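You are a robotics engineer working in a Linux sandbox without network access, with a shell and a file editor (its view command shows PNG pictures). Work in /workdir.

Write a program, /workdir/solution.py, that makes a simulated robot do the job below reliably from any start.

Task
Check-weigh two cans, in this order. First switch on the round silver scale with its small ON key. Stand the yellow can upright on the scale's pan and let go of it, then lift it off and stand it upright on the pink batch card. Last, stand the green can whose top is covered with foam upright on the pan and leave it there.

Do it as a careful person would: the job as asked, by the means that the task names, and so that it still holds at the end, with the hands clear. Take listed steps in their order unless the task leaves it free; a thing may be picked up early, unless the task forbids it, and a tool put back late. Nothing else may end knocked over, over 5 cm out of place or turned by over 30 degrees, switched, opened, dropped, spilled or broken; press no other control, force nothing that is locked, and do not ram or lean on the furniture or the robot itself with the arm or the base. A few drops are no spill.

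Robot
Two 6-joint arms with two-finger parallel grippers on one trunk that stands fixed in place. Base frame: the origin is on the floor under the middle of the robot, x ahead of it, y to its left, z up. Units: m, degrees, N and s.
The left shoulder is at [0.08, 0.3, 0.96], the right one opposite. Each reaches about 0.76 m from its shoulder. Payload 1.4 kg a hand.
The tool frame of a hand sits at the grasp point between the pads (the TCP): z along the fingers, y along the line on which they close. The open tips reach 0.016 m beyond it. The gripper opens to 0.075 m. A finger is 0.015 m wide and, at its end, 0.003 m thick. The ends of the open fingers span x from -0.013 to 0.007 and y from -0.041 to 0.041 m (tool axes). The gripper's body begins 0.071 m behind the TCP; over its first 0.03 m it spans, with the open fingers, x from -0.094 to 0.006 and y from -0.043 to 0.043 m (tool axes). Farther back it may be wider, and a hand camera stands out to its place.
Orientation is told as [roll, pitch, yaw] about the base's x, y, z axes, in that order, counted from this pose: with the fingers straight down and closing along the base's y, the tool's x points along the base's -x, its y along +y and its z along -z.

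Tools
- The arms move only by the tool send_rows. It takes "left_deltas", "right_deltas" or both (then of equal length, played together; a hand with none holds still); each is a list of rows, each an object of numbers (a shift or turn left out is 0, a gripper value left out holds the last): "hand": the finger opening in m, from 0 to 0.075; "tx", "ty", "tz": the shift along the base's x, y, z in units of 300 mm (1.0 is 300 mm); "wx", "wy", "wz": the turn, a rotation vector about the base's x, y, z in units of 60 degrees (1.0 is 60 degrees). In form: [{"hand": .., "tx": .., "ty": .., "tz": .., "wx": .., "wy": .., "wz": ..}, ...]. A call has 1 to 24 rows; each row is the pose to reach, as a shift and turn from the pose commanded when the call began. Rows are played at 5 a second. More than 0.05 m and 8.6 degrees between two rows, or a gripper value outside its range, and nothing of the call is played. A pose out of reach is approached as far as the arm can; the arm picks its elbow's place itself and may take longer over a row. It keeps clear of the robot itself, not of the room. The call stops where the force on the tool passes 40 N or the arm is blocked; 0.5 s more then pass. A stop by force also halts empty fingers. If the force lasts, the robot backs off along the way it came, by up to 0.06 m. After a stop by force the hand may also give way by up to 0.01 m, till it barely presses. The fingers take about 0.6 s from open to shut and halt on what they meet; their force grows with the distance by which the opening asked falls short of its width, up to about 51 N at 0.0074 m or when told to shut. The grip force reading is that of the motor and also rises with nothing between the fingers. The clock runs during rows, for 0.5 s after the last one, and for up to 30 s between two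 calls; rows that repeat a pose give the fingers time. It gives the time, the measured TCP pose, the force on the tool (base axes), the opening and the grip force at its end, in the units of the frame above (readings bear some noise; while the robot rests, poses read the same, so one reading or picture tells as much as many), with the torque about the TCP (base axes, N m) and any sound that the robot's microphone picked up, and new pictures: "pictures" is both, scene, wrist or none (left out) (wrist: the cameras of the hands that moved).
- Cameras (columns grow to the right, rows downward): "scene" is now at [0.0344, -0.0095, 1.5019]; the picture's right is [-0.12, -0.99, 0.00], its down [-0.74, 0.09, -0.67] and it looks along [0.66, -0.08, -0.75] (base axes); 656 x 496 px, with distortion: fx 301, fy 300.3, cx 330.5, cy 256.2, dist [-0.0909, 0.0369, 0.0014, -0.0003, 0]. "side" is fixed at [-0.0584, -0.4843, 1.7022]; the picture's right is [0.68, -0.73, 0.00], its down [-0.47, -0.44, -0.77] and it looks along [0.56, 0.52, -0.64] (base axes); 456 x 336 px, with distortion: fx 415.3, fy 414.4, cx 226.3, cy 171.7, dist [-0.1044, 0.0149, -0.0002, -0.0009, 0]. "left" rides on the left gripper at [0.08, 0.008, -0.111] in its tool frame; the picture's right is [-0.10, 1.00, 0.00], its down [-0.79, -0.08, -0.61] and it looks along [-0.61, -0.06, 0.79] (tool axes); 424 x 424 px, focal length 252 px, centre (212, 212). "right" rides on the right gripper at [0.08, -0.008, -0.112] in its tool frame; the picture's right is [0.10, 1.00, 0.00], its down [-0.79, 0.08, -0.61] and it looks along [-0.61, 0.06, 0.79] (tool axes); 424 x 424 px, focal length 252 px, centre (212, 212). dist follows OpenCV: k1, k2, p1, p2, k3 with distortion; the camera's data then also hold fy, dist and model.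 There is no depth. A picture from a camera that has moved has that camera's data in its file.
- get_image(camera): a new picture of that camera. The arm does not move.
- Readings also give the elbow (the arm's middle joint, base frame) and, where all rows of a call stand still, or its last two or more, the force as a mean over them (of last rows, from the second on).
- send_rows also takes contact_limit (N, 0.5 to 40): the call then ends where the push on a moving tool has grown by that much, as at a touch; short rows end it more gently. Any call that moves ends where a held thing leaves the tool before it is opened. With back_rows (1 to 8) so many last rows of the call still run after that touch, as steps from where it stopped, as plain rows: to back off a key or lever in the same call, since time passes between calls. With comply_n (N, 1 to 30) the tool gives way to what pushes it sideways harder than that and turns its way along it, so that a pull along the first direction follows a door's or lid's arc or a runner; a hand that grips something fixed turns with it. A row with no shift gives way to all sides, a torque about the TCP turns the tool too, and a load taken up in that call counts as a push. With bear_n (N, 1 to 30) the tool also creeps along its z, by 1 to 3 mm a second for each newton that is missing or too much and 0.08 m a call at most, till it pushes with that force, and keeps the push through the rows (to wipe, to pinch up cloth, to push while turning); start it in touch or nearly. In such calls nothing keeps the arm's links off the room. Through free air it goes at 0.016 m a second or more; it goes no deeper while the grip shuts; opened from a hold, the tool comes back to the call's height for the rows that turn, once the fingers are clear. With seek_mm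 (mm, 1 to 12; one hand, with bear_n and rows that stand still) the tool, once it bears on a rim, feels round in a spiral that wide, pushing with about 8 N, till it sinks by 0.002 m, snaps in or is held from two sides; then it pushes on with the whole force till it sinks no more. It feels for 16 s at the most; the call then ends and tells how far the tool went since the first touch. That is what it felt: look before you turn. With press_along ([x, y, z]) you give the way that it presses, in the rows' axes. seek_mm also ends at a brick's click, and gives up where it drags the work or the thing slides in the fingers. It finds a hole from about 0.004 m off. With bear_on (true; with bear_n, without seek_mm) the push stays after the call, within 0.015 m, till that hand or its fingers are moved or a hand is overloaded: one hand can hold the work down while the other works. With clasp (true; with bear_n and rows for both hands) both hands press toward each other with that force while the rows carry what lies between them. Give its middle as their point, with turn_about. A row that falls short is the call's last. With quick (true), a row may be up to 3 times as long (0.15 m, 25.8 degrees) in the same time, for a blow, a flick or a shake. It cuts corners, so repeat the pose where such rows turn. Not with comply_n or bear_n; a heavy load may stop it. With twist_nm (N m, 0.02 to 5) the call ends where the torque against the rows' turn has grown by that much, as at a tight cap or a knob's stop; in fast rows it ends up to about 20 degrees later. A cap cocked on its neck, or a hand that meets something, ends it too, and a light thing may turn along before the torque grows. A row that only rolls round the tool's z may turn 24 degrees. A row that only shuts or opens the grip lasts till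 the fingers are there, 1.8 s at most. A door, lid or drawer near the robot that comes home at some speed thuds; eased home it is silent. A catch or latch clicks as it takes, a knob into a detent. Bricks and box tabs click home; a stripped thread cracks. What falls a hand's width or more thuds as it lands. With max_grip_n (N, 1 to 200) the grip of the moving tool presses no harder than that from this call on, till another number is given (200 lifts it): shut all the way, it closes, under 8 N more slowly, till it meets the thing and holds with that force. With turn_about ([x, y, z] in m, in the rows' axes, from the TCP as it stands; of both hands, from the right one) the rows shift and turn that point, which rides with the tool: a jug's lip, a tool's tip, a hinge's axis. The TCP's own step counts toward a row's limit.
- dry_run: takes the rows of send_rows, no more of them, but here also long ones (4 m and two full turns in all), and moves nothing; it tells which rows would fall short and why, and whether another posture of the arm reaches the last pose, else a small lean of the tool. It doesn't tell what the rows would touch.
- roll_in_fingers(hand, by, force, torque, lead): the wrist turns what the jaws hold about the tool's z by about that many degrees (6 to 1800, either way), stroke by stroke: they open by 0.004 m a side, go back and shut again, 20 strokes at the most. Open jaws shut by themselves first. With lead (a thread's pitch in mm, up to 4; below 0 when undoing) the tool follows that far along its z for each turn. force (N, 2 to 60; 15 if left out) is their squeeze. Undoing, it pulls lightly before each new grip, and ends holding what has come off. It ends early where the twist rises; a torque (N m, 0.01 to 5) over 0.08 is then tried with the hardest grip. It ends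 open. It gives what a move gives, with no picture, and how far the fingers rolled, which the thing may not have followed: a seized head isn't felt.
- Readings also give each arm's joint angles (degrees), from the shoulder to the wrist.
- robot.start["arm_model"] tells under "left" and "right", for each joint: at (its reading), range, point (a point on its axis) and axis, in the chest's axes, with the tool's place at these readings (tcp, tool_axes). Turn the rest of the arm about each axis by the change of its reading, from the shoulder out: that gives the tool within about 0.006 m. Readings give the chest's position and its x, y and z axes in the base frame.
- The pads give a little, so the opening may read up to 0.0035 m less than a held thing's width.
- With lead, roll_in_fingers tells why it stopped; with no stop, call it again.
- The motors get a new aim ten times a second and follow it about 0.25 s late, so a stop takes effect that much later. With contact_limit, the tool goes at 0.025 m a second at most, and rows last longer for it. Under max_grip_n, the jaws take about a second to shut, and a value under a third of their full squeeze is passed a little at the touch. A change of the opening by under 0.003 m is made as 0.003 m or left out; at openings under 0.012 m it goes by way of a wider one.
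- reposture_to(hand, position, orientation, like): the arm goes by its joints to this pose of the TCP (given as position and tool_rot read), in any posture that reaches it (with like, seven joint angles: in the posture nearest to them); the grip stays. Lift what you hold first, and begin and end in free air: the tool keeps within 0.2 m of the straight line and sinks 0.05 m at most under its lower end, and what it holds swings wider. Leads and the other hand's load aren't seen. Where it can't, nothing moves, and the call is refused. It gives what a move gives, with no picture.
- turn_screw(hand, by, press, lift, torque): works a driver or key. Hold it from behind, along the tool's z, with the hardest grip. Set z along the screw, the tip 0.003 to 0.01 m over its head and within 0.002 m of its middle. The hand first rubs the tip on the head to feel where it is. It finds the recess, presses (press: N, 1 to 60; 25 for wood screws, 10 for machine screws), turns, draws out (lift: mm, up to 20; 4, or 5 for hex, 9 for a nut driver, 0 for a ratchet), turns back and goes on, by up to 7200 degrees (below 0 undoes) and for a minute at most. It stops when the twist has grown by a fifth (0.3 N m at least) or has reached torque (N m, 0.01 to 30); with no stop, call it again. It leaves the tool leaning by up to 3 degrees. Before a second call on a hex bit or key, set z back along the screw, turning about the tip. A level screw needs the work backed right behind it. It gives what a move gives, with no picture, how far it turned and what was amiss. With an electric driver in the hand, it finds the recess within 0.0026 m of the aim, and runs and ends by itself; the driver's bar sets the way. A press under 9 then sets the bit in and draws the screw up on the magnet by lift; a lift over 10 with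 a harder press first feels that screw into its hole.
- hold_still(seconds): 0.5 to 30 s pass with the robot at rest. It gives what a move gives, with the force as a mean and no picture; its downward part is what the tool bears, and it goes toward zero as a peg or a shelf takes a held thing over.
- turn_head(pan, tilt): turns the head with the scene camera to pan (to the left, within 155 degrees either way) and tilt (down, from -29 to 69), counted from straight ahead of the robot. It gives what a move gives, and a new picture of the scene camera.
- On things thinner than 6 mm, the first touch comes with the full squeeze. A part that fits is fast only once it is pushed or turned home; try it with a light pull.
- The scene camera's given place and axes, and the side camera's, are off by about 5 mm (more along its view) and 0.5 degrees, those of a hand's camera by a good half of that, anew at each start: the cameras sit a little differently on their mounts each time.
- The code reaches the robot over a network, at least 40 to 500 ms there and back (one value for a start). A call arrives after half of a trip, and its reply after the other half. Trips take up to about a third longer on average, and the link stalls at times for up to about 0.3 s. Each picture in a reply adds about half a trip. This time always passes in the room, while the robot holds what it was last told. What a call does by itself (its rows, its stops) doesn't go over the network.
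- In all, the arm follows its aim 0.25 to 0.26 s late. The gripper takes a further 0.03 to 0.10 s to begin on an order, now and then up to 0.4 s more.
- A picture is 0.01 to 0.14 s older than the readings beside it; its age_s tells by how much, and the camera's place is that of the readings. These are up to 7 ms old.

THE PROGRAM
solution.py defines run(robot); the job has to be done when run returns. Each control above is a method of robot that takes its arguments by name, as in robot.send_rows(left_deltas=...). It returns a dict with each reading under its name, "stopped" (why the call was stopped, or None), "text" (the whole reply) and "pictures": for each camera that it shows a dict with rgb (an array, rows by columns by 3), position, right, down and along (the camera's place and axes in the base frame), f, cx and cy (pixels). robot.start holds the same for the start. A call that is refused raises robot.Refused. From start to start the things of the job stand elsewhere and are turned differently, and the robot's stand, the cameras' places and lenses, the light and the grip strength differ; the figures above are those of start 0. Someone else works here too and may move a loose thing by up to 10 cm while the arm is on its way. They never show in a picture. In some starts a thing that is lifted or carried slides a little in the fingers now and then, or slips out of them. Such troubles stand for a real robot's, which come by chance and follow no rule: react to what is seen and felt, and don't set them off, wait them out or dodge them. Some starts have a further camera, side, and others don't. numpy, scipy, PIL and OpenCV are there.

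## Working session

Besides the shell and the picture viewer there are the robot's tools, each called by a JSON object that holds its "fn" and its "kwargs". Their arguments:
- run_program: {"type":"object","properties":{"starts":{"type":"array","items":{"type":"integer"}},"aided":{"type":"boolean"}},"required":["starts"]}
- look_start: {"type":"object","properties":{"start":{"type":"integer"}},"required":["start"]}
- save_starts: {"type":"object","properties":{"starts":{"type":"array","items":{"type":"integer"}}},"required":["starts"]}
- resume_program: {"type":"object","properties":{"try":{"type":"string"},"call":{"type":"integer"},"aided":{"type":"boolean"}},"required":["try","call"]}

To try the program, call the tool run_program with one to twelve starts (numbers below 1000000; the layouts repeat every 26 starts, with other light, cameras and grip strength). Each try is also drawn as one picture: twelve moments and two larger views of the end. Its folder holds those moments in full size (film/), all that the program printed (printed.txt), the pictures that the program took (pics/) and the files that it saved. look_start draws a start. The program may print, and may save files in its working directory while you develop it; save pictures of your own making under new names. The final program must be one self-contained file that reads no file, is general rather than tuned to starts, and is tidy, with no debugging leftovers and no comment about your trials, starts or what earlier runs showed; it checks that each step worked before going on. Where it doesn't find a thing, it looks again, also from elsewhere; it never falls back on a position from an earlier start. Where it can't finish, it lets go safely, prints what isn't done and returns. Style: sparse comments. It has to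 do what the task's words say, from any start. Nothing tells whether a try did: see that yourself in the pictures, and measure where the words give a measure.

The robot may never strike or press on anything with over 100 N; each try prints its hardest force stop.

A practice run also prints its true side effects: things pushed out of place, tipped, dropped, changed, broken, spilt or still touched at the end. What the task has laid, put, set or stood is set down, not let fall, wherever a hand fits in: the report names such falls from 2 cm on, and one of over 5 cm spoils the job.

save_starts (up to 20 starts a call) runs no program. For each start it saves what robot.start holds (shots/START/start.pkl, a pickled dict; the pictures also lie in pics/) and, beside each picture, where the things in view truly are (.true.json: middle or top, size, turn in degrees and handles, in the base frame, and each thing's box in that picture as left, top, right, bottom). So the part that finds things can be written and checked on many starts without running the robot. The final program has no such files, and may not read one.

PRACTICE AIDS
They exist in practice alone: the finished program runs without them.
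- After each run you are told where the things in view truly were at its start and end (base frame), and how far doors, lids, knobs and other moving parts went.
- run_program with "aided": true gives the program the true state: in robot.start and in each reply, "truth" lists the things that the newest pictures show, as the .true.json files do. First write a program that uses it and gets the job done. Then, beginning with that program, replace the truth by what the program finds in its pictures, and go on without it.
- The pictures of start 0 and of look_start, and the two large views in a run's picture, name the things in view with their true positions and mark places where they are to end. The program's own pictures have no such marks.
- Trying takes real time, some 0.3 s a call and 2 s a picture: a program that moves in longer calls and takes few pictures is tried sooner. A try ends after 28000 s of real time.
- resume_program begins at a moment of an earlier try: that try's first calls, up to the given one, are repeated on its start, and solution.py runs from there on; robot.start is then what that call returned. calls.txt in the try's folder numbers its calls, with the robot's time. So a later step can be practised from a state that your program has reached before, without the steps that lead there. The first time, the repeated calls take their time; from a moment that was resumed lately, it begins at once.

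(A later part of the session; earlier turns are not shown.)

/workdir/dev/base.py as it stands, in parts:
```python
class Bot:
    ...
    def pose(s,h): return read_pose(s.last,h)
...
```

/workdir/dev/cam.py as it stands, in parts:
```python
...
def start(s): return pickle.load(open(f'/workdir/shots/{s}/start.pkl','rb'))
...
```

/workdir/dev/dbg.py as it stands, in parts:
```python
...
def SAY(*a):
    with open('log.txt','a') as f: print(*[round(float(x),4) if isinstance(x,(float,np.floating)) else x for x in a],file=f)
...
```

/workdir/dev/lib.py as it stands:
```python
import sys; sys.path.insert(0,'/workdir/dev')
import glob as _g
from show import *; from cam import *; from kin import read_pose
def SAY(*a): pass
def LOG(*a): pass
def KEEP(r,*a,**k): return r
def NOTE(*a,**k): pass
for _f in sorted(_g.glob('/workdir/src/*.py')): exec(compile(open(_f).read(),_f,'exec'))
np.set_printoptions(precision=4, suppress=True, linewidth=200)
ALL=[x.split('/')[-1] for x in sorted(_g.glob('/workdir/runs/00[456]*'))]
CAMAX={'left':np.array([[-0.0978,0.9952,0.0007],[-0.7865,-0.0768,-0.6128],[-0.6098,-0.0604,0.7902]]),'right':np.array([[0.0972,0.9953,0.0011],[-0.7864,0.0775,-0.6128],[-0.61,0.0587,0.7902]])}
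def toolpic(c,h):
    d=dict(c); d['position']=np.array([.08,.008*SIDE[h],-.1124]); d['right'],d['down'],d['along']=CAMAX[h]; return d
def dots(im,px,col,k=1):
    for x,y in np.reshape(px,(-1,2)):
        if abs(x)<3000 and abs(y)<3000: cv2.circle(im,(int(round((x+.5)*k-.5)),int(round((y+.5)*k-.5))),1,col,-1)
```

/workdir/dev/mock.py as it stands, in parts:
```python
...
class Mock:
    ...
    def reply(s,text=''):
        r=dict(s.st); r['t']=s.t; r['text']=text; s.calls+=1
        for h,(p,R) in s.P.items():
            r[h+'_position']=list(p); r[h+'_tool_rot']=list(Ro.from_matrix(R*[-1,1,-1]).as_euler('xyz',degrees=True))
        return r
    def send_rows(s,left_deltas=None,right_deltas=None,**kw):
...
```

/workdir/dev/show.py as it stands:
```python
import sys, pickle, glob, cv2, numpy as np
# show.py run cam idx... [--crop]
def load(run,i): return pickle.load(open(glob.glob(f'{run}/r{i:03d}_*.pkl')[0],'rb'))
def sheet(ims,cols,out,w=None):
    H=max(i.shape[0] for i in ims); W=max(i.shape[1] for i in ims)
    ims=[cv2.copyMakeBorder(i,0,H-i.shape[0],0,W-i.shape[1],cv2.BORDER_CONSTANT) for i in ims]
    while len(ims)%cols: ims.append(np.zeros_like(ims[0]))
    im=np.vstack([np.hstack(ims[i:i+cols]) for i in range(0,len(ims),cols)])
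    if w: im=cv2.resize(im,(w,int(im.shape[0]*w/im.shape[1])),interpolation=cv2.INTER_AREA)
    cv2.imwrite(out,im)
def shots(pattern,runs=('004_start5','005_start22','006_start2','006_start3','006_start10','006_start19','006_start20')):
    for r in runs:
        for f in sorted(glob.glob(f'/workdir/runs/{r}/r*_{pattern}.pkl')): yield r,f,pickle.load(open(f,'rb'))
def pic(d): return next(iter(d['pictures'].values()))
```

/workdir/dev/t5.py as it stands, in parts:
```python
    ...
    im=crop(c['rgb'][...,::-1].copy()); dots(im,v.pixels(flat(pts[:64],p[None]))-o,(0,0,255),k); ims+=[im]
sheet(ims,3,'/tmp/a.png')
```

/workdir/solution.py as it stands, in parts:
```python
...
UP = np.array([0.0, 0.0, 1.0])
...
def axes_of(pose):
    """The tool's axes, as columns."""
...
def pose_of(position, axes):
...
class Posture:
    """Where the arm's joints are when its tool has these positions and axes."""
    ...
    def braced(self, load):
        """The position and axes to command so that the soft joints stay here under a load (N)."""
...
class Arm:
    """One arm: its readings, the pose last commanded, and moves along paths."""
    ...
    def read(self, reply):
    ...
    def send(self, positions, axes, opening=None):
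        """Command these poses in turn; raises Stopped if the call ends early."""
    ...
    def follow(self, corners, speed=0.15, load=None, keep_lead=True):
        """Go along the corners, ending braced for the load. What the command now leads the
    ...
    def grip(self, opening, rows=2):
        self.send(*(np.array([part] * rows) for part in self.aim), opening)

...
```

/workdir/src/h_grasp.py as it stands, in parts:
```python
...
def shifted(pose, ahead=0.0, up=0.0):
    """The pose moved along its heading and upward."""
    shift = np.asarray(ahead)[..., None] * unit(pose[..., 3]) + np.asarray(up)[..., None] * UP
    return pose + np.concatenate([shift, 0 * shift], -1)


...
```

```bash
cd /workdir && cut -c1-110 $(ls -d runs/012*)/log.txt
```

```text
== one call 0.06
   [67r11] 531 193 1036 46 82 4 | res -1 0 25 0 3 0 | L4.8 F -1 -1 -1 w64.7 STOP ['stops so far: 1', 'stopped 
   stopped
   [68r4] 532 195 1036 46 85 4 | res 0 0 -1 0 0 0 | L0.0 F 2 2 0 w64.7  ['stops so far: 1']
== one call 0.15
   [70r5] 532 193 1036 46 82 4 | res -2 -1 25 0 4 0 | L4.8 F 0 0 -1 w64.5 STOP ['stops so far: 2', 'stopped in
   stopped
   [71r4] 533 196 1036 46 85 4 | res -1 -1 -1 0 0 0 | L0.0 F 1 1 0 w64.7  ['stops so far: 2']
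== one call 0.03
   [77r21] 535 197 1037 46 82 4 | res -5 -4 24 0 3 0 | L4.8 F 0 1 0 w64.7 STOP ['stops so far: 3', 'stopped in
   stopped
   [78r4] 535 199 1038 46 86 4 | res -3 -4 -2 0 -1 0 | L0.0 F 6 6 -1 w64.7  ['stops so far: 3']
== two
   [80r6] 535 199 1036 46 86 4 | res -3 -3 -1 0 -1 0 | L3.0 F 1 0 0 w64.7 STOP ['stops so far: 4', 'stopped in
   stopped
   [81r2] 535 197 1036 46 86 4 | res -2 -2 -1 0 -1 0 | L0.0 F 5 6 0 w64.7  ['stops so far: 4']
== steps
   [83r4] 535 197 1037 46 86 4 | res -2 -2 -2 0 -2 0 | L2.0 F 5 5 -3 w64.7  ['stops so far: 4']
   [84r3] 535 197 1038 46 87 4 | res -2 -1 -3 0 -2 0 | L3.0 F 4 4 -4 w64.7  ['stops so far: 4']
   [85r2] 535 197 1038 46 87 4 | res -2 -1 -3 0 -2 0 | L3.5 F 4 4 -4 w64.7  ['stops so far: 4']
   [86r2] 534 197 1038 46 86 4 | res -2 -2 -4 0 -2 0 | L4.0 F -1 -1 -5 w64.7  ['stops so far: 4']
   [87r2] 534 197 1036 46 86 4 | res -2 -1 -1 0 -1 0 | L4.5 F 0 0 -2 w64.7 STOP ['stops so far: 5', 'stopped i
   stopped
   [88r2] 534 197 1036 46 86 4 | res -2 -2 -1 0 -1 0 | L0.0 F 2 3 0 w64.7  ['stops so far: 5']
== shift only
   [90r4] 533 196 1036 46 83 4 | res -1 -1 19 0 2 0 | L0.0 F 0 0 -3 w64.7  ['stops so far: 5']
   [91r4] 531 194 1038 46 80 4 | res 1 1 37 0 5 0 | L0.0 F -2 -2 -5 w64.7  ['stops so far: 5']
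   [92r4] 527 190 1038 46 76 4 | res 5 5 57 0 9 0 | L0.0 F -6 -6 -8 w64.7  ['stops so far: 5']
   [94r4] 529 191 1065 46 77 4 | res 3 4 50 0 8 0 | L0.0 F -5 -5 -6 w64.7  ['stops so far: 5']
   [95r4] 529 191 1084 46 77 4 | res 3 4 51 0 8 0 | L0.0 F -7 -6 -6 w64.7  ['stops so far: 5']
[45.9, 44.7, 0.0, 51.4, 7.3, 89.7, 4.4] [46.1 43.2 49.7  2.1  0.1  4.1]
   [99r16] 536 198 1038 46 87 4 | res -1 1 41 0 6 0 | L0.0 F 4 4 -1 w64.7  ['stops so far: 5']
   [101r8] 535 197 1036 46 86 4 | res -3 -2 -1 0 -1 0 | L0.0 F 4 4 -1 w64.7  ['stops so far: 5']
   [102r2] 535 197 1036 46 86 4 | res -3 -2 -1 0 -1 0 | L0.0 F 3 2 -2 w64.7  ['stops so far: 5']
```

```bash
cd /workdir && tail -23 runs/012_start6/calls.txt | awk '{printf "%s ", $2}'; echo; grep -o 'stopped in row [0-9]*' runs/012_start6/log.txt | tr '\n' ';'; grep -o "stopped in row.*" runs/012_start6/log.txt | sort -u | head -2
```

```text
63.2 66.6 68.0 70.1 71.4 76.7 78.1 80.3 81.3 82.7 83.8 84.8 85.7 87.2 88.2 89.5 90.9 92.3 93.6 95.0 98.8 100.9 101.9 
stopped in row 11;stopped in row 5;stopped in row 21;stopped in row 6;stopped in row 2;stopped in row 11 (right hand): the arm was blocked; the commanded pose is now the measured one']
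stopped in row 2 (right hand): the arm was blocked; the commanded pose is now the measured one']
```

```bash
cd /workdir && cat > dev/e3.py <<'E'

class HandCamera:
    def __init__(s,*a): s.shift=0
def run(robot):
    robot.start.setdefault("pictures",{}); robot.start["pictures"]=dict(right=None,left=None)
    arm=Arm(robot,"right"); held=arm.pose.copy()
    def go(name,f):
        try: f()
        except Stopped as e:
            SAY("   stopped",name); arm.load=4.4; arm.aim=arm.posture.braced(4.4); return False
        SAY("     ",name,"lag",round(1000*np.linalg.norm(arm.aim[0]-arm.position)),round(np.degrees(Rotation.from_matrix(arm.aim[1]@arm.axes.T).magnitude()),1))
        return True
    def up(d): arm.send(np.array([arm.aim[0]+UP*z*d for z in (.33,.66,1,1)]),np.array([arm.aim[1]]*4))
    for k in range(3): go("up",lambda: up(.02))
    go("up",lambda: up(.08))
    arm.load=4.8
    for t in (80,83,86,89,92):
        if not go("tilt %d"%t,lambda: arm.follow([np.r_[held[:2],1.12,46,t,4]],0.06)): break
    go("still",lambda: arm.grip(0.0,3))
    go("side",lambda: arm.follow([arm.pose+[0.01,-0.04,0,0,0,0]],0.06))
    go("raise",lambda: arm.follow([np.r_[held[:2],1.13,46,85,4]],0.06))
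    go("still",lambda: arm.grip(0.0,3))
    go("down",lambda: arm.follow([np.r_[held[:2],1.11,46,85,4]],0.06))
    go("raise",lambda: arm.follow([np.r_[held[:2],1.13,46,85,4]],0.06))
    go("raise",lambda: arm.follow([np.r_[held[:2],1.135,46,85,4]],0.06))
E
cat src/[a-d]*.py src/h_grasp.py dev/dbg.py dev/e3.py > solution.py && python3 dev/mock.py 6 2>&1 | tail -2
```

```text
6 ok 33 17 cpu 0.1
```

{"fn": "resume_program", "kwargs": {"try": "010_start6", "call": 36}}

```text
start 6: the program ran to its end; ended at 90 s after 16 calls; force stops 0; side effects: sample can is still touched; sample can does not stay where it was left; picture: runs/013_start6/film.png
truly, at the start (base frame, m): scale power key middle [0.676, -0.195, 0.924], slid to -0.0 (shut 0.0, open 0.002); pilsner can middle [0.538, 0.19, 0.978], turned -58.0 degrees; scale pan top [0.652, -0.113, 0.934], turned -90.0 degrees; batch card middle [0.697, 0.06, 0.901], turned 0.0 degrees; foamy dark ale can middle [0.645, 0.217, 0.978], turned -149.0 degrees; dark ale can middle [0.486, -0.229, 0.978], turned 5.0 degrees; dark ale can middle [0.498, -0.3, 0.978], turned 38.0 degrees; dark ale can middle [0.492, -0.159, 0.978], turned 125.0 degrees; can tab middle [0.478, -0.221, 1.054], turned to -0.0 degrees (shut 0.0, open 85.0); can tab middle [0.547, 0.196, 1.054], turned to -0.0 degrees (shut 0.0, open 85.0); dark ale can middle [0.5, -0.379, 0.979], turned 26.0 degrees; can tab middle [0.49, -0.306, 1.054], turned to -0.0 degrees (shut 0.0, open 85.0); can tab middle [0.5, -0.167, 1.054], turned to -0.0 degrees (shut 0.0, open 85.0); can tab middle [0.49, -0.382, 1.054], turned to -0.0 degrees (shut 0.0, open 85.0); dark ale can middle [0.501, -0.456, 0.979], turned -74.0 degrees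; can tab middle [0.508, -0.448, 1.054], turned to -0.0 degrees (shut 0.0, open 85.0)
truly, at the end (base frame, m): scale power key middle [0.676, -0.195, 0.924], slid to -0.0 (shut 0.0, open 0.002); pilsner can middle [0.527, 0.182, 1.004], turned -57.0 degrees; scale pan top [0.652, -0.113, 0.934], turned -90.0 degrees; batch card middle [0.697, 0.06, 0.901], turned 0.0 degrees; foamy dark ale can middle [0.645, 0.217, 0.978], turned -149.0 degrees; can tab middle [0.543, 0.197, 1.077], turned to -0.0 degrees (shut 0.0, open 85.0); dark ale can middle [0.492, -0.159, 0.978], turned 125.0 degrees; can tab middle [0.5, -0.167, 1.054], turned to -0.0 degrees (shut 0.0, open 85.0); digital scale middle [0.666, -0.13, 0.917], turned 41.0 degrees; scale zero key middle [0.73, -0.148, 0.924], slid to -0.0 (shut 0.0, open 0.002); can tab middle [0.478, -0.221, 1.054], turned to -0.0 degrees (shut 0.0, open 85.0); dark ale can middle [0.486, -0.229, 0.978], turned 5.0 degrees
truly, parts that move: scale power key slides from 0 (shut) to 2 (open) mm: -0 at the start, -0 to -0 on the way, -0 at the end; can tab turns from 0 (shut) to 85 (open) degrees: -0 at the start, -0 to -0 on the way, -0 at the end; can tab turns from 0 (shut) to 85 (open) degrees: -0 at the start, -0 to -0 on the way, -0 at the end; can tab turns from 0 (shut) to 85 (open) degrees: -0 at the start, -0 to -0 on the way, -0 at the end; can tab turns from 0 (shut) to 85 (open) degrees: -0 at the start, -0 to -0 on the way, -0 at the end; can tab turns from 0 (shut) to 85 (open) degrees: -0 at the start, -0 to -0 on the way, -0 at the end; can tab turns from 0 (shut) to 85 (open) degrees: -0 at the start, -0 to -0 on the way, -0 at the end; can tab turns from 0 (shut) to 85 (open) degrees: -0 at the start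, -0 to -0 on the way, -0 at the end
```

```bash
cd /workdir && cut -c1-90 $(ls -d runs/013*)/log.txt
```

```text
   [65r4] 532 193 1036 46 82 4 | res 0 2 19 0 3 0 | L0.0 F -10 -11 -4 w64.7  
      up lag 19 2.8
   [66r4] 530 192 1038 46 79 4 | res 2 3 38 0 6 0 | L0.0 F -6 -6 -6 w64.7  
      up lag 38 5.5
   [68r4] 528 189 1038 46 76 4 | res 4 6 57 0 9 0 | L0.0 F -7 -7 -6 w64.7  
      up lag 57 8.8
   [69r4] 533 195 1116 46 76 4 | res -1 0 59 0 9 0 | L0.0 F -11 -10 -12 w64.7  
      up lag 59 9.0
   [70r3] 535 198 1103 46 78 4 | res -5 -5 13 0 1 0 | L4.8 F 12 12 1 w64.7  
      tilt 80 lag 79 11.4
   [72r4] 531 195 1115 46 83 4 | res -5 -5 18 0 2 0 | L4.8 F 12 13 0 w64.7  
      tilt 83 lag 85 12.0
   [73r3] 532 195 1118 46 86 4 | res -5 -5 20 0 2 0 | L4.8 F 7 7 -2 w64.7  
      tilt 86 lag 88 12.4
   [74r3] 532 195 1119 46 89 4 | res -4 -5 21 0 2 0 | L4.8 F 11 10 -2 w64.7  
      tilt 89 lag 90 12.7
   [76r3] 529 193 1066 46 83 4 | res -7 -9 76 0 11 0 | L4.8 F 1 1 -3 w64.7 STOP ['stops so
   stopped tilt 92
   [77r3] 529 193 1066 46 83 4 | res 0 0 0 0 0 0 | L4.4 F 2 1 -2 w64.7  ['stops so far: 1'
      still lag 62 9.5
   [78r6] 541 154 1042 46 81 4 | res -4 -3 25 0 2 0 | L4.4 F 6 7 -5 w64.7  ['stops so far:
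      side lag 84 11.7
   [81r12] 530 191 1148 46 87 4 | res -1 2 7 0 0 0 | L4.4 F -6 -7 -8 w64.7  ['stops so far
      raise lag 70 10.0
   [82r3] 530 191 1148 46 87 4 | res -1 2 7 0 0 0 | L4.4 F -6 -7 -9 w64.7  ['stops so far:
      still lag 70 10.0
   [85r5] 528 189 1065 46 76 4 | res -1 3 56 0 9 0 | L4.4 F 0 1 -2 w64.7 STOP ['stops so f
   stopped down
   [87r9] 528 190 1067 46 75 4 | res -1 -1 66 0 10 0 | L4.4 F 0 1 -4 w64.7 STOP ['stops so
   stopped raise
   [90r9] 528 191 1061 46 74 4 | res -2 -2 78 0 11 0 | L4.4 F 0 -1 -1 w64.7 STOP ['stops s
   stopped raise
```

```bash
cd /workdir && cat > dev/e3.py <<'E'

class HandCamera:
    def __init__(s,*a): s.shift=0
def run(robot):
    robot.start.setdefault("pictures",{}); robot.start["pictures"]=dict(right=None,left=None)
    arm=Arm(robot,"right"); held=arm.pose.copy()
    def to(pose,load,n,repeat=0,**o):
        p,A=Posture("right",pose[:3],axes_of(pose)).braced(load)
        w=Rotation.from_matrix(A@arm.aim[1].T).as_rotvec(degrees=True)/60; d=(p-arm.aim[0])/.3
        rows=[dict(zip(("tx","ty","tz","wx","wy","wz"),(np.r_[d,w]*min(1,(i+1)/n)).tolist())) for i in range(n+repeat)]
        t=arm.reply['t']; arm.read(robot.send_rows(right_deltas=rows,**o)); arm.aim=(p,A)
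        s=arm.reply['stopped']
        out="%s z%d lag%d dt%.1f"%("BLOCK" if s and 'blocked' in s else s or "ok",arm.pose[2]*1000,1000*np.linalg.norm(p-arm.position),arm.reply['t']-t-.2*len(rows))
        if s: arm.aim=(arm.position,arm.axes)
        return out
    up=shifted(held,up=0.025)
    for name,rep,o in [("plain",0,{}),("plain",0,{}),("plain",0,{}),("rep1",1,{}),("rep4",4,{}),("comply",1,dict(comply_n=30)),("contact",1,dict(contact_limit=40)),("quick",1,dict(quick=True)),("twist",1,dict(twist_nm=5)),("plain",0,{})]:
        r=[to(up,4.8,8,rep,**o)]
        if r[0].startswith("ok"):
            for d in ([0,-.02,0],[0,-.015,.004],[0,0,0.01],[0,0,0.005]):
                r.append(to(up+np.r_[d,0,0,0],4.8,3,rep,**o))
                if not r[-1].startswith("ok"): break
        to(held,0,10)
        SAY(name,' | '.join(r))
E
cat src/[a-d]*.py src/h_grasp.py dev/dbg.py dev/e3.py > solution.py && python3 dev/mock.py 6 2>&1 | tail -2
```

```text
6 ok 111 60 cpu 0.1
```

{"fn": "resume_program", "kwargs": {"try": "010_start6", "call": 36}}

```text
start 6: the program ran to its end; ended at 139 s after 34 calls; force stops 0; side effects: sample can is still touched; picture: runs/014_start6/film.png
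truly, at the start (base frame, m): scale power key middle [0.676, -0.195, 0.924], slid to -0.0 (shut 0.0, open 0.002); pilsner can middle [0.538, 0.19, 0.978], turned -58.0 degrees; scale pan top [0.652, -0.113, 0.934], turned -90.0 degrees; batch card middle [0.697, 0.06, 0.901], turned 0.0 degrees; foamy dark ale can middle [0.645, 0.217, 0.978], turned -149.0 degrees; dark ale can middle [0.486, -0.229, 0.978], turned 5.0 degrees; dark ale can middle [0.498, -0.3, 0.978], turned 38.0 degrees; dark ale can middle [0.492, -0.159, 0.978], turned 125.0 degrees; can tab middle [0.478, -0.221, 1.054], turned to -0.0 degrees (shut 0.0, open 85.0); can tab middle [0.547, 0.196, 1.054], turned to -0.0 degrees (shut 0.0, open 85.0); dark ale can middle [0.5, -0.379, 0.979], turned 26.0 degrees; can tab middle [0.49, -0.306, 1.054], turned to -0.0 degrees (shut 0.0, open 85.0); can tab middle [0.5, -0.167, 1.054], turned to -0.0 degrees (shut 0.0, open 85.0); can tab middle [0.49, -0.382, 1.054], turned to -0.0 degrees (shut 0.0, open 85.0); dark ale can middle [0.501, -0.456, 0.979], turned -74.0 degrees; can tab middle [0.508, -0.448, 1.054], turned to -0.0 degrees (shut 0.0, open 85.0)
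truly, at the end (base frame, m): scale power key middle [0.676, -0.195, 0.924], slid to -0.0 (shut 0.0, open 0.002); pilsner can middle [0.541, 0.186, 0.979], turned -58.0 degrees; scale pan top [0.652, -0.113, 0.934], turned -90.0 degrees; batch card middle [0.697, 0.06, 0.901], turned 0.0 degrees; foamy dark ale can middle [0.645, 0.217, 0.978], turned -149.0 degrees; can tab middle [0.549, 0.193, 1.055], turned to -0.0 degrees (shut 0.0, open 85.0); digital scale middle [0.666, -0.13, 0.917], turned 41.0 degrees; dark ale can middle [0.492, -0.159, 0.978], turned 125.0 degrees; can tab middle [0.5, -0.167, 1.054], turned to -0.0 degrees (shut 0.0, open 85.0); scale zero key middle [0.73, -0.148, 0.924], slid to -0.0 (shut 0.0, open 0.002); can tab middle [0.478, -0.221, 1.054], turned to -0.0 degrees (shut 0.0, open 85.0); dark ale can middle [0.486, -0.229, 0.978], turned 5.0 degrees; slatted rack top [0.98, 0.145, 0.942], turned -90.0 degrees
truly, parts that move: scale power key slides from 0 (shut) to 2 (open) mm: -0 at the start, -0 to -0 on the way, -0 at the end; can tab turns from 0 (shut) to 85 (open) degrees: -0 at the start, -0 to -0 on the way, -0 at the end; can tab turns from 0 (shut) to 85 (open) degrees: -0 at the start, -0 to -0 on the way, -0 at the end; can tab turns from 0 (shut) to 85 (open) degrees: -0 at the start, -0 to -0 on the way, -0 at the end; can tab turns from 0 (shut) to 85 (open) degrees: -0 at the start, -0 to -0 on the way, -0 at the end; can tab turns from 0 (shut) to 85 (open) degrees: -0 at the start, -0 to -0 on the way, -0 at the end; can tab turns from 0 (shut) to 85 (open) degrees: -0 at the start, -0 to -0 on the way, -0 at the end; can tab turns from 0 (shut) to 85 (open) degrees: -0 at the start, -0 to -0 on the way, -0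 at the end
```

```bash
cd /workdir && cut -c1-220 $(ls -d runs/014*)/log.txt
```

```text
plain ok z1048 lag79 dt0.7 | ok z1041 lag85 dt0.6 | BLOCK z1035 lag95 dt1.1
plain BLOCK z1037 lag90 dt1.1
plain ok z1098 lag31 dt0.6 | ok z1080 lag47 dt0.5 | BLOCK z1039 lag91 dt1.1
rep1 ok z1110 lag19 dt0.6 | BLOCK z1039 lag87 dt1.0
rep4 ok z1111 lag18 dt0.6 | BLOCK z1037 lag90 dt1.1
comply ok z1112 lag18 dt0.6 | ok z1095 lag34 dt0.6 | BLOCK z1051 lag79 dt1.1
contact ok z1109 lag20 dt2.7 | ok z1096 lag33 dt0.7 | BLOCK z1052 lag79 dt1.1
quick ok z1110 lag20 dt0.5 | BLOCK z1037 lag89 dt1.1
twist ok z1110 lag19 dt0.6 | ok z1092 lag37 dt0.6 | BLOCK z1051 lag79 dt1.0
plain ok z1105 lag24 dt0.6 | BLOCK z1037 lag89 dt1.0
```

```bash
cd /workdir && cat > dev/e3.py <<'E'

class HandCamera:
    def __init__(s,*a): s.shift=0
def run(robot):
    robot.start.setdefault("pictures",{}); robot.start["pictures"]=dict(right=None,left=None)
    arm=Arm(robot,"right"); held=arm.pose.copy(); rng=np.random.default_rng(1); D=[]
    def to(pose,load,n,repeat=0,tag='',**o):
        p,A=Posture("right",pose[:3],axes_of(pose)).braced(load)
        w=Rotation.from_matrix(A@arm.aim[1].T).as_rotvec(degrees=True)/60; d=(p-arm.aim[0])/.3
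        n=max(n,int(np.linalg.norm(d)*.3/.04)+1,int(np.linalg.norm(w)*60/7)+1)
        rows=[dict(zip(("tx","ty","tz","wx","wy","wz"),(np.r_[d,w]*min(1,(i+1)/n)).tolist())) for i in range(n+repeat)]
        before=dict(pose0=arm.pose,aim0=pose_of(*arm.aim),q0=arm.reply['right_joint angles'])
        t=arm.reply['t']; arm.read(robot.send_rows(right_deltas=rows,**o)); arm.aim=(p,A)
        s=arm.reply['stopped']
        D.append(dict(before,tag=tag,n=n,repeat=repeat,stop=s,pose=arm.pose,aim=pose_of(p,A),q=arm.reply['right_joint angles'],qa=Posture('right',p,A).angles,F=arm.reply['right_force'],dt=arm.reply['t']-t-.2*len(rows),text=arm.reply['text']))
        if s: arm.aim=(arm.position,arm.axes)
        return not s
    for ep in range(16):
        if ep:
            to(held,0,12,tag='down')
            for L in np.arange(1,12,0.5):
                if not to(held,-L,2,1,tag='sync'): break
        if ep%4==3:
            for L in np.arange(1,12,0.25):
                if not to(held,-L,2,1,tag='press'): break
        if not to(shifted(held,-0.02,0.1),4.8,14,tag='lift'): continue
        for k in range(10):
            p=shifted(held,-0.02,0.1)+rng.uniform(-1,1,6)*[.02,.02,.015,5,0,0]; p[4]=rng.uniform(72,90)
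            if not to(p,4.8,int(rng.integers(2,9)),int(rng.integers(0,3)),tag='air'): break
    _pk.dump(D,open('D.pkl','wb'))
E
cat src/[a-d]*.py src/h_grasp.py dev/dbg.py dev/e3.py > solution.py && python3 dev/mock.py 6 2>&1 | tail -2
```

```text
   OUT OF REACH right [ 0.2582 -0.2663  0.9982] [ 27. -90. 164.  27. -23.   8.] 0.38385069055679255
6 ok 1091 697 cpu 1.1
```

{"fn": "resume_program", "kwargs": {"try": "010_start6", "call": 36}}

```text
start 6: the program ran to its end; ended at 734 s after 499 calls; force stops 0; side effects: sample can is still touched; sample can does not stay where it was left; picture: runs/015_start6/film.png
truly, at the start (base frame, m): scale power key middle [0.676, -0.195, 0.924], slid to -0.0 (shut 0.0, open 0.002); pilsner can middle [0.538, 0.19, 0.978], turned -58.0 degrees; scale pan top [0.652, -0.113, 0.934], turned -90.0 degrees; batch card middle [0.697, 0.06, 0.901], turned 0.0 degrees; foamy dark ale can middle [0.645, 0.217, 0.978], turned -149.0 degrees; dark ale can middle [0.486, -0.229, 0.978], turned 5.0 degrees; dark ale can middle [0.498, -0.3, 0.978], turned 38.0 degrees; dark ale can middle [0.492, -0.159, 0.978], turned 125.0 degrees; can tab middle [0.478, -0.221, 1.054], turned to -0.0 degrees (shut 0.0, open 85.0); can tab middle [0.547, 0.196, 1.054], turned to -0.0 degrees (shut 0.0, open 85.0); dark ale can middle [0.5, -0.379, 0.979], turned 26.0 degrees; can tab middle [0.49, -0.306, 1.054], turned to -0.0 degrees (shut 0.0, open 85.0); can tab middle [0.5, -0.167, 1.054], turned to -0.0 degrees (shut 0.0, open 85.0); can tab middle [0.49, -0.382, 1.054], turned to -0.0 degrees (shut 0.0, open 85.0); dark ale can middle [0.501, -0.456, 0.979], turned -74.0 degrees; can tab middle [0.508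, -0.448, 1.054], turned to -0.0 degrees (shut 0.0, open 85.0)
truly, at the end (base frame, m): scale power key middle [0.676, -0.195, 0.924], slid to -0.0 (shut 0.0, open 0.002); pilsner can middle [0.513, 0.168, 1.015], turned -56.0 degrees; scale pan top [0.652, -0.113, 0.934], turned -90.0 degrees; batch card middle [0.697, 0.06, 0.901], turned 0.0 degrees; foamy dark ale can middle [0.645, 0.217, 0.978], turned -149.0 degrees; can tab middle [0.53, 0.186, 1.087], turned to -0.0 degrees (shut 0.0, open 85.0); can tab middle [0.5, -0.167, 1.054], turned to -0.0 degrees (shut 0.0, open 85.0); dark ale can middle [0.492, -0.159, 0.978], turned 125.0 degrees; digital scale middle [0.666, -0.13, 0.917], turned 41.0 degrees; can tab middle [0.478, -0.221, 1.054], turned to -0.0 degrees (shut 0.0, open 85.0); scale zero key middle [0.73, -0.148, 0.924], slid to -0.0 (shut 0.0, open 0.002); dark ale can middle [0.486, -0.229, 0.978], turned 5.0 degrees
truly, parts that move: scale power key slides from 0 (shut) to 2 (open) mm: -0 at the start, -0 to -0 on the way, -0 at the end; can tab turns from 0 (shut) to 85 (open) degrees: -0 at the start, -0 to -0 on the way, -0 at the end; can tab turns from 0 (shut) to 85 (open) degrees: -0 at the start, -0 to -0 on the way, -0 at the end; can tab turns from 0 (shut) to 85 (open) degrees: -0 at the start, -0 to -0 on the way, -0 at the end; can tab turns from 0 (shut) to 85 (open) degrees: -0 at the start, -0 to -0 on the way, -0 at the end; can tab turns from 0 (shut) to 85 (open) degrees: -0 at the start, -0 to -0 on the way, -0 at the end; can tab turns from 0 (shut) to 85 (open) degrees: -0 at the start, -0 to -0 on the way, -0 at the end; can tab turns from 0 (shut) to 85 (open) degrees: -0 at the start, -0 to -0 on the way,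 -0 at the end
```

```bash
cd /workdir && cat > dev/an4.py <<'E'
import sys; sys.path.insert(0,'/workdir/dev')
from lib import *
import pickle
D=pickle.load(open('/workdir/runs/015_start6/D.pkl','rb'))
lag=lambda d:1000*np.linalg.norm((d['aim']-d['pose'])[:3])
for tag in ('sync','press'):
    print(tag,[ (round(lag(D[i-1])),round(lag(d)),'B' if d['stop'] else '-') for i,d in enumerate(D) if d['tag']==tag and (d['stop'] or D[i+1]['tag']!=tag)])
k=0
for i,d in enumerate(D):
    if d['tag'] in('lift','air') and k<62:
        k+=1
        q=np.delete(d['q'],2)
        print(d['tag'][0],d['n'],d['repeat'],'B' if d['stop'] else '.','dcmd',((d['aim']-d['aim0'])*[1e3,1e3,1e3,1,1,1]).round().astype(int)[:5],'lag',round(lag(d)),'dq',(d['qa']-q).round(1)[1:4],'Fz',round(d['F'][2]),'%.1f'%d['dt'])
E
python3 dev/an4.py
```

```text
sync [(146, 151, '-'), (145, 155, 'B'), (139, 150, 'B'), (140, 150, 'B'), (145, 156, 'B'), (145, 156, 'B'), (144, 151, '-'), (139, 149, 'B'), (145, 151, '-'), (138, 148, 'B'), (145, 156, 'B'), (139, 149, 'B'), (145, 156, 'B'), (139, 150, 'B'), (145, 156, 'B')]
press [(99, 107, 'B'), (144, 153, 'B'), (93, 101, 'B'), (93, 101, 'B')]
l 14 0 . dcmd [-16 -17 166   0  10] lag 88 dq [-4.  -2.  -5.9] Fz -10 0.7
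a 3 1 . dcmd [ 0 18 -9  5  2] lag 69 dq [-1.7 -2.7 -6.6] Fz -8 0.6
a 2 1 . dcmd [  4 -34  13  -4 -10] lag 62 dq [-2.2 -1.8 -5.5] Fz -7 0.6
a 2 2 B dcmd [-16  15 -15  -3   3] lag 132 dq [ -6.   -2.  -12.3] Fz -2 1.0
l 14 0 . dcmd [ 14  15 318   0  35] lag 21 dq [-4.3  5.3 -2.7] Fz -2 0.6
a 4 0 . dcmd [19  9  1 -2 -4] lag 16 dq [-7.  11.5 -5.2] Fz -10 0.6
a 4 0 . dcmd [-13   3   1   6  -1] lag 42 dq [-9.2 11.5 -6. ] Fz -1 0.6
a 8 2 B dcmd [ 1  2  0 -7  1] lag 86 dq [-10.1  10.2 -12.1] Fz -2 1.0
l 14 0 B dcmd [ -5  -9 165   0   9] lag 129 dq [ -4.5  -3.5 -12. ] Fz -3 1.1
l 14 0 B dcmd [-14 -17 166   0  11] lag 131 dq [ -4.5  -4.1 -11.5] Fz -3 1.0
l 14 0 . dcmd [-11 -12 165   0   9] lag 85 dq [-3.2 -2.7 -6.3] Fz -10 0.7
a 5 0 . dcmd [-12  15   1   3 -10] lag 62 dq [-0.7 -4.7 -4.3] Fz -11 0.5
a 3 2 B dcmd [26 -1 11 -3  9] lag 126 dq [ -3.7  -3.5 -13.3] Fz -2 1.1
l 14 0 B dcmd [ -9 -12 166   0   9] lag 128 dq [ -4.4  -3.5 -12.1] Fz -3 1.0
l 14 0 . dcmd [-10 -12 166   0   9] lag 82 dq [-2.9 -2.6 -6.5] Fz -9 0.5
a 2 1 . dcmd [ 16  -6 -13   1 -11] lag 56 dq [-1.4 -2.1 -6. ] Fz -12 0.8
a 5 2 . dcmd [-1  2 17 -6 13] lag 83 dq [-2.9 -2.2 -7.3] Fz -1 0.5
a 5 0 . dcmd [-9 -7  5  2  0] lag 82 dq [-3.4 -1.4 -7.6] Fz 0 0.6
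a 5 1 . dcmd [ -8   6  -7   0 -11] lag 61 dq [-1.3 -2.8 -5.7] Fz -13 0.6
a 4 1 . dcmd [-13  10  -5   5  11] lag 80 dq [-3.4 -1.2 -7.6] Fz -3 0.5
a 4 0 . dcmd [ 31  -9   1  -5 -11] lag 63 dq [-0.7 -4.4 -4.7] Fz -10 0.6
a 6 1 B dcmd [-24  15   8  -1   8] lag 124 dq [ -4.5  -2.4 -13.2] Fz -2 1.0
l 14 0 B dcmd [ -9 -11 166   0   9] lag 129 dq [ -4.5  -3.6 -11.6] Fz -2 1.1
l 14 0 B dcmd [-11 -11 166   1   9] lag 129 dq [ -4.5  -3.4 -12.2] Fz -2 1.1
l 14 0 B dcmd [ 14  15 318   0  35] lag 62 dq [-5.   3.8 -9. ] Fz -3 1.2
l 14 0 B dcmd [ -6  -6 166   0   9] lag 125 dq [ -4.1  -3.7 -11.7] Fz -2 1.1
l 14 0 . dcmd [-15 -17 166   0  11] lag 84 dq [-3.3 -2.4 -6.4] Fz -5 0.5
a 2 0 . dcmd [  5  15   2  -1 -12] lag 46 dq [ 1.6 -8.3  1.3] Fz -6 0.6
a 6 2 . dcmd [-14 -22  -8   2  13] lag 78 dq [-2.1 -4.8 -3.1] Fz -2 0.6
a 3 0 . dcmd [ 14  25   8  -1 -11] lag 60 dq [  5.7 -17.9   4.5] Fz -13 0.6
a 5 1 B dcmd [-6 -8 -6  3 14] lag 141 dq [-4.3 -6.  -9.7] Fz -2 1.1
l 14 0 B dcmd [ -8 -11 166   0   9] lag 130 dq [ -4.4  -4.  -11.4] Fz -3 1.0
l 14 0 . dcmd [-11 -11 166   0   9] lag 85 dq [-3.2 -2.7 -6.2] Fz -10 0.5
a 2 2 . dcmd [ -6  17 -15   2  -9] lag 60 dq [-1.7 -2.1 -6.3] Fz -9 0.6
a 6 2 . dcmd [ 2  3 17  0  3] lag 63 dq [-1.8 -1.5 -7.3] Fz -6 0.5
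a 6 1 B dcmd [-7  0  3 -3  0] lag 118 dq [ -4.3  -2.9 -11.5] Fz -2 1.1
l 14 0 B dcmd [-10 -16 166   0   8] lag 129 dq [ -4.4  -3.7 -11.8] Fz -3 1.0
l 14 0 B dcmd [-13 -18 165   0  11] lag 130 dq [ -4.8  -3.3 -11.8] Fz -1 1.1
```

```bash
cd /workdir && python3 - <<'E'
import sys; sys.path.insert(0,'/workdir/dev')
from lib import *
import pickle
D=pickle.load(open('/workdir/runs/015_start6/D.pkl','rb'))
lag=lambda d:1000*np.linalg.norm((d['aim']-d['pose'])[:3])
print(sorted((round(lag(d)),round(np.linalg.norm(d['F']))) for d in D if d['tag'] in('lift','air') and not d['stop'] and lag(d)>55))
P=[d for d in D if d['tag']=='press']
for d in P[18:27]: print(round(lag(d)),(d['aim']-d['pose'])[3:].round(1),np.round(d['F']),(d['qa']-np.delete(d['q'],2)).round(1),d['stop'] and 'B')
print([l for l in D[3]['text'].split('\n') if not l.startswith('left')])
E
```

```text
[(56, 20), (60, 13), (60, 20), (61, 21), (62, 9), (62, 16), (63, 7), (63, 13), (69, 12), (78, 8), (80, 9), (82, 10), (82, 16), (83, 9), (84, 11), (85, 14), (85, 14), (88, 12)]
73 [ -0.3 -10.7  -0.8] [-1. -1.  6.] [ -0.1   2.8   2.    6.  -89.6  -0.8] None
76 [ -0.3 -11.3  -0.8] [-2. -2.  6.] [ -0.    2.9   2.    6.4 -89.6  -0.8] None
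79 [ -0.3 -11.8  -0.8] [-2. -3.  6.] [ -0.1   2.9   2.1   6.7 -89.6  -0.8] None
83 [ -0.4 -12.4  -0.8] [-2. -3.  7.] [ -0.1   3.    2.3   7.1 -89.6  -0.8] None
86 [ -0.3 -12.9  -0.8] [-4. -4.  7.] [ -0.1   3.2   2.4   7.4 -89.6  -0.8] None
89 [ -0.3 -13.4  -0.9] [-4. -2.  8.] [ -0.    3.3   2.5   7.8 -89.5  -0.9] None
92 [ -0.3 -13.9  -0.9] [-6. -5.  6.] [ -0.    3.3   2.6   7.9 -89.5  -0.9] None
96 [ -0.3 -14.4  -0.9] [-2. -4.  8.] [ -0.1   3.4   2.6   8.3 -89.6  -0.8] None
99 [ -0.3 -15.1  -0.9] [-0.  1.  9.] [ -0.    3.5   2.7   8.9 -89.5  -0.9] None
['t: 71.1', 'right_position: [0.502, 0.175, 1.0583]', 'right_tool_rot: [10.8, -70.2, 32.8]', 'right_force: [1.1, 1.0, -2.5]', 'right_mean force: [7.65, 7.99, -3.02]', 'right_wrist_torque: [0.21, -0.16, 0.04]', 'right_gripper_width: 0.0647', 'right_finger_force: 50.6', 'right_joint angles: [47.5, 38.7, 0.0, 62.0, 8.7, 93.0, 4.9]', 'right_elbow: [0.1849, -0.164, 1.1661]', "right joints allow a turn about the tool's z of: [110.0, -120.0]", 'chest position: [-0.0, -0.0001, 0.9599]', 'chest axes: [[1.0, 0.0, -0.0001], [0.0, 1.0, -0.0001], [0.0001, 0.0001, 1.0]]', 'head pan, tilt: [4.9, 48.1]', 'stops so far: 1', 'stopped in row 4 (right hand): the arm was blocked; the commanded pose is now the measured one']
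```

```bash
cd /workdir
python3 - <<'E'
import sys; sys.path.insert(0,'/workdir/dev')
from lib import *
import pickle,re
ims=[]
for s in (1,2,3,4,5,6):
    L=open(f'/workdir/runs/010_start{s}/log.txt').read()
    n=int(re.findall(r'pic (\d+) (?:right|left)',L[:L.index('== move')])[-1])
    d=load(f'/workdir/runs/010_start{s}',n); ims.append(pic(d)['rgb'][20:270,60:360,::-1])
sheet(ims,3,'/tmp/a.png')
E
sed -n '/^press/,/== move/p' runs/010_start6/log.txt | grep -v "see\|card\|pic" | cut -c1-110
```

```text
press right [  0.6738  -0.1902   0.9369  25.      40.     -70.    ] 0.0185
   [16r2] 239 -459 1147 -35 49 0 | res 1 -1 3 0 1 0 | L0.0 F 0 0 -1 w0.0  
right travel [  0.66   -0.197   1.012  25.     40.    -70.   ] least 0.02 5
   [20r14] 473 -335 1126 -2 43 -43 | res 2 0 0 0 0 0 | L0.0 F -4 0 -2 w0.0  
   [23r13] 659 -197 1018 25 41 -70 | res 1 1 -6 0 -1 0 | L0.0 F -9 -2 -3 w0.0  
key [ 0.6754 -0.1901  0.9294] [-0.0075 -0.0043  0.0044] 0.9201
   [26r12] 670 -196 980 35 37 -81 | res 0 -1 -4 1 0 1 | L0.0 F -1 0 1 w0.0  
key [ 0.6759 -0.1987  0.9311] [ 0.0004 -0.0086  0.0061] 0.7357
   [28r4] 668 -205 947 36 36 -79 | res 1 -1 10 0 1 -1 | L0.0 F 9 1 2 w0.0  
   [29r3] 668 -205 959 35 37 -80 | res 1 -2 10 0 1 0 | L0.0 F 7 1 0 w0.0  
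key [ 0.6762 -0.1986  0.9307] [ 0.0007 -0.0085  0.0057] 0.7911
goal [  0.669   -0.2057   0.9431  35.      37.5    -80.    ]
   [31r5] 670 -205 945 35 38 -80 | res -1 -2 6 0 1 0 | L0.0 F 9 2 2 w0.0  ['heard: click']
   [34r10] 667 -206 942 35 37 -80 | res 2 -1 9 -1 1 -1 | L-6.0 F 2 1 5 w0.0  ['heard: click']
   [36r7] 668 -206 972 35 38 -80 | res 1 -1 -1 0 0 0 | L0.0 F -7 -1 -2 w0.0  
   [37r5] 657 -213 994 36 37 -79 | res 1 -2 7 0 1 -1 | L0.0 F -3 0 -2 w0.0  
right travel [  0.24  -0.46   1.15 -35.    50.     0.  ] least 0.02 5
   [42r15] 523 -298 1120 6 55 -32 | res -1 -1 3 -1 1 0 | L0.0 F 4 0 2 w0.0  
   [45r15] 242 -462 1147 -35 50 0 | res -2 2 3 0 0 0 | L0.0 F 2 0 -2 w0.0  
   [47r2] 241 -461 1148 -35 50 0 | res -1 1 2 0 0 0 | L0.0 F 0 1 -2 w74.9  
== move yellow pan right [ 0.5358  0.193   1.022  46.0175 85.      0.    ] None 0.0248
```

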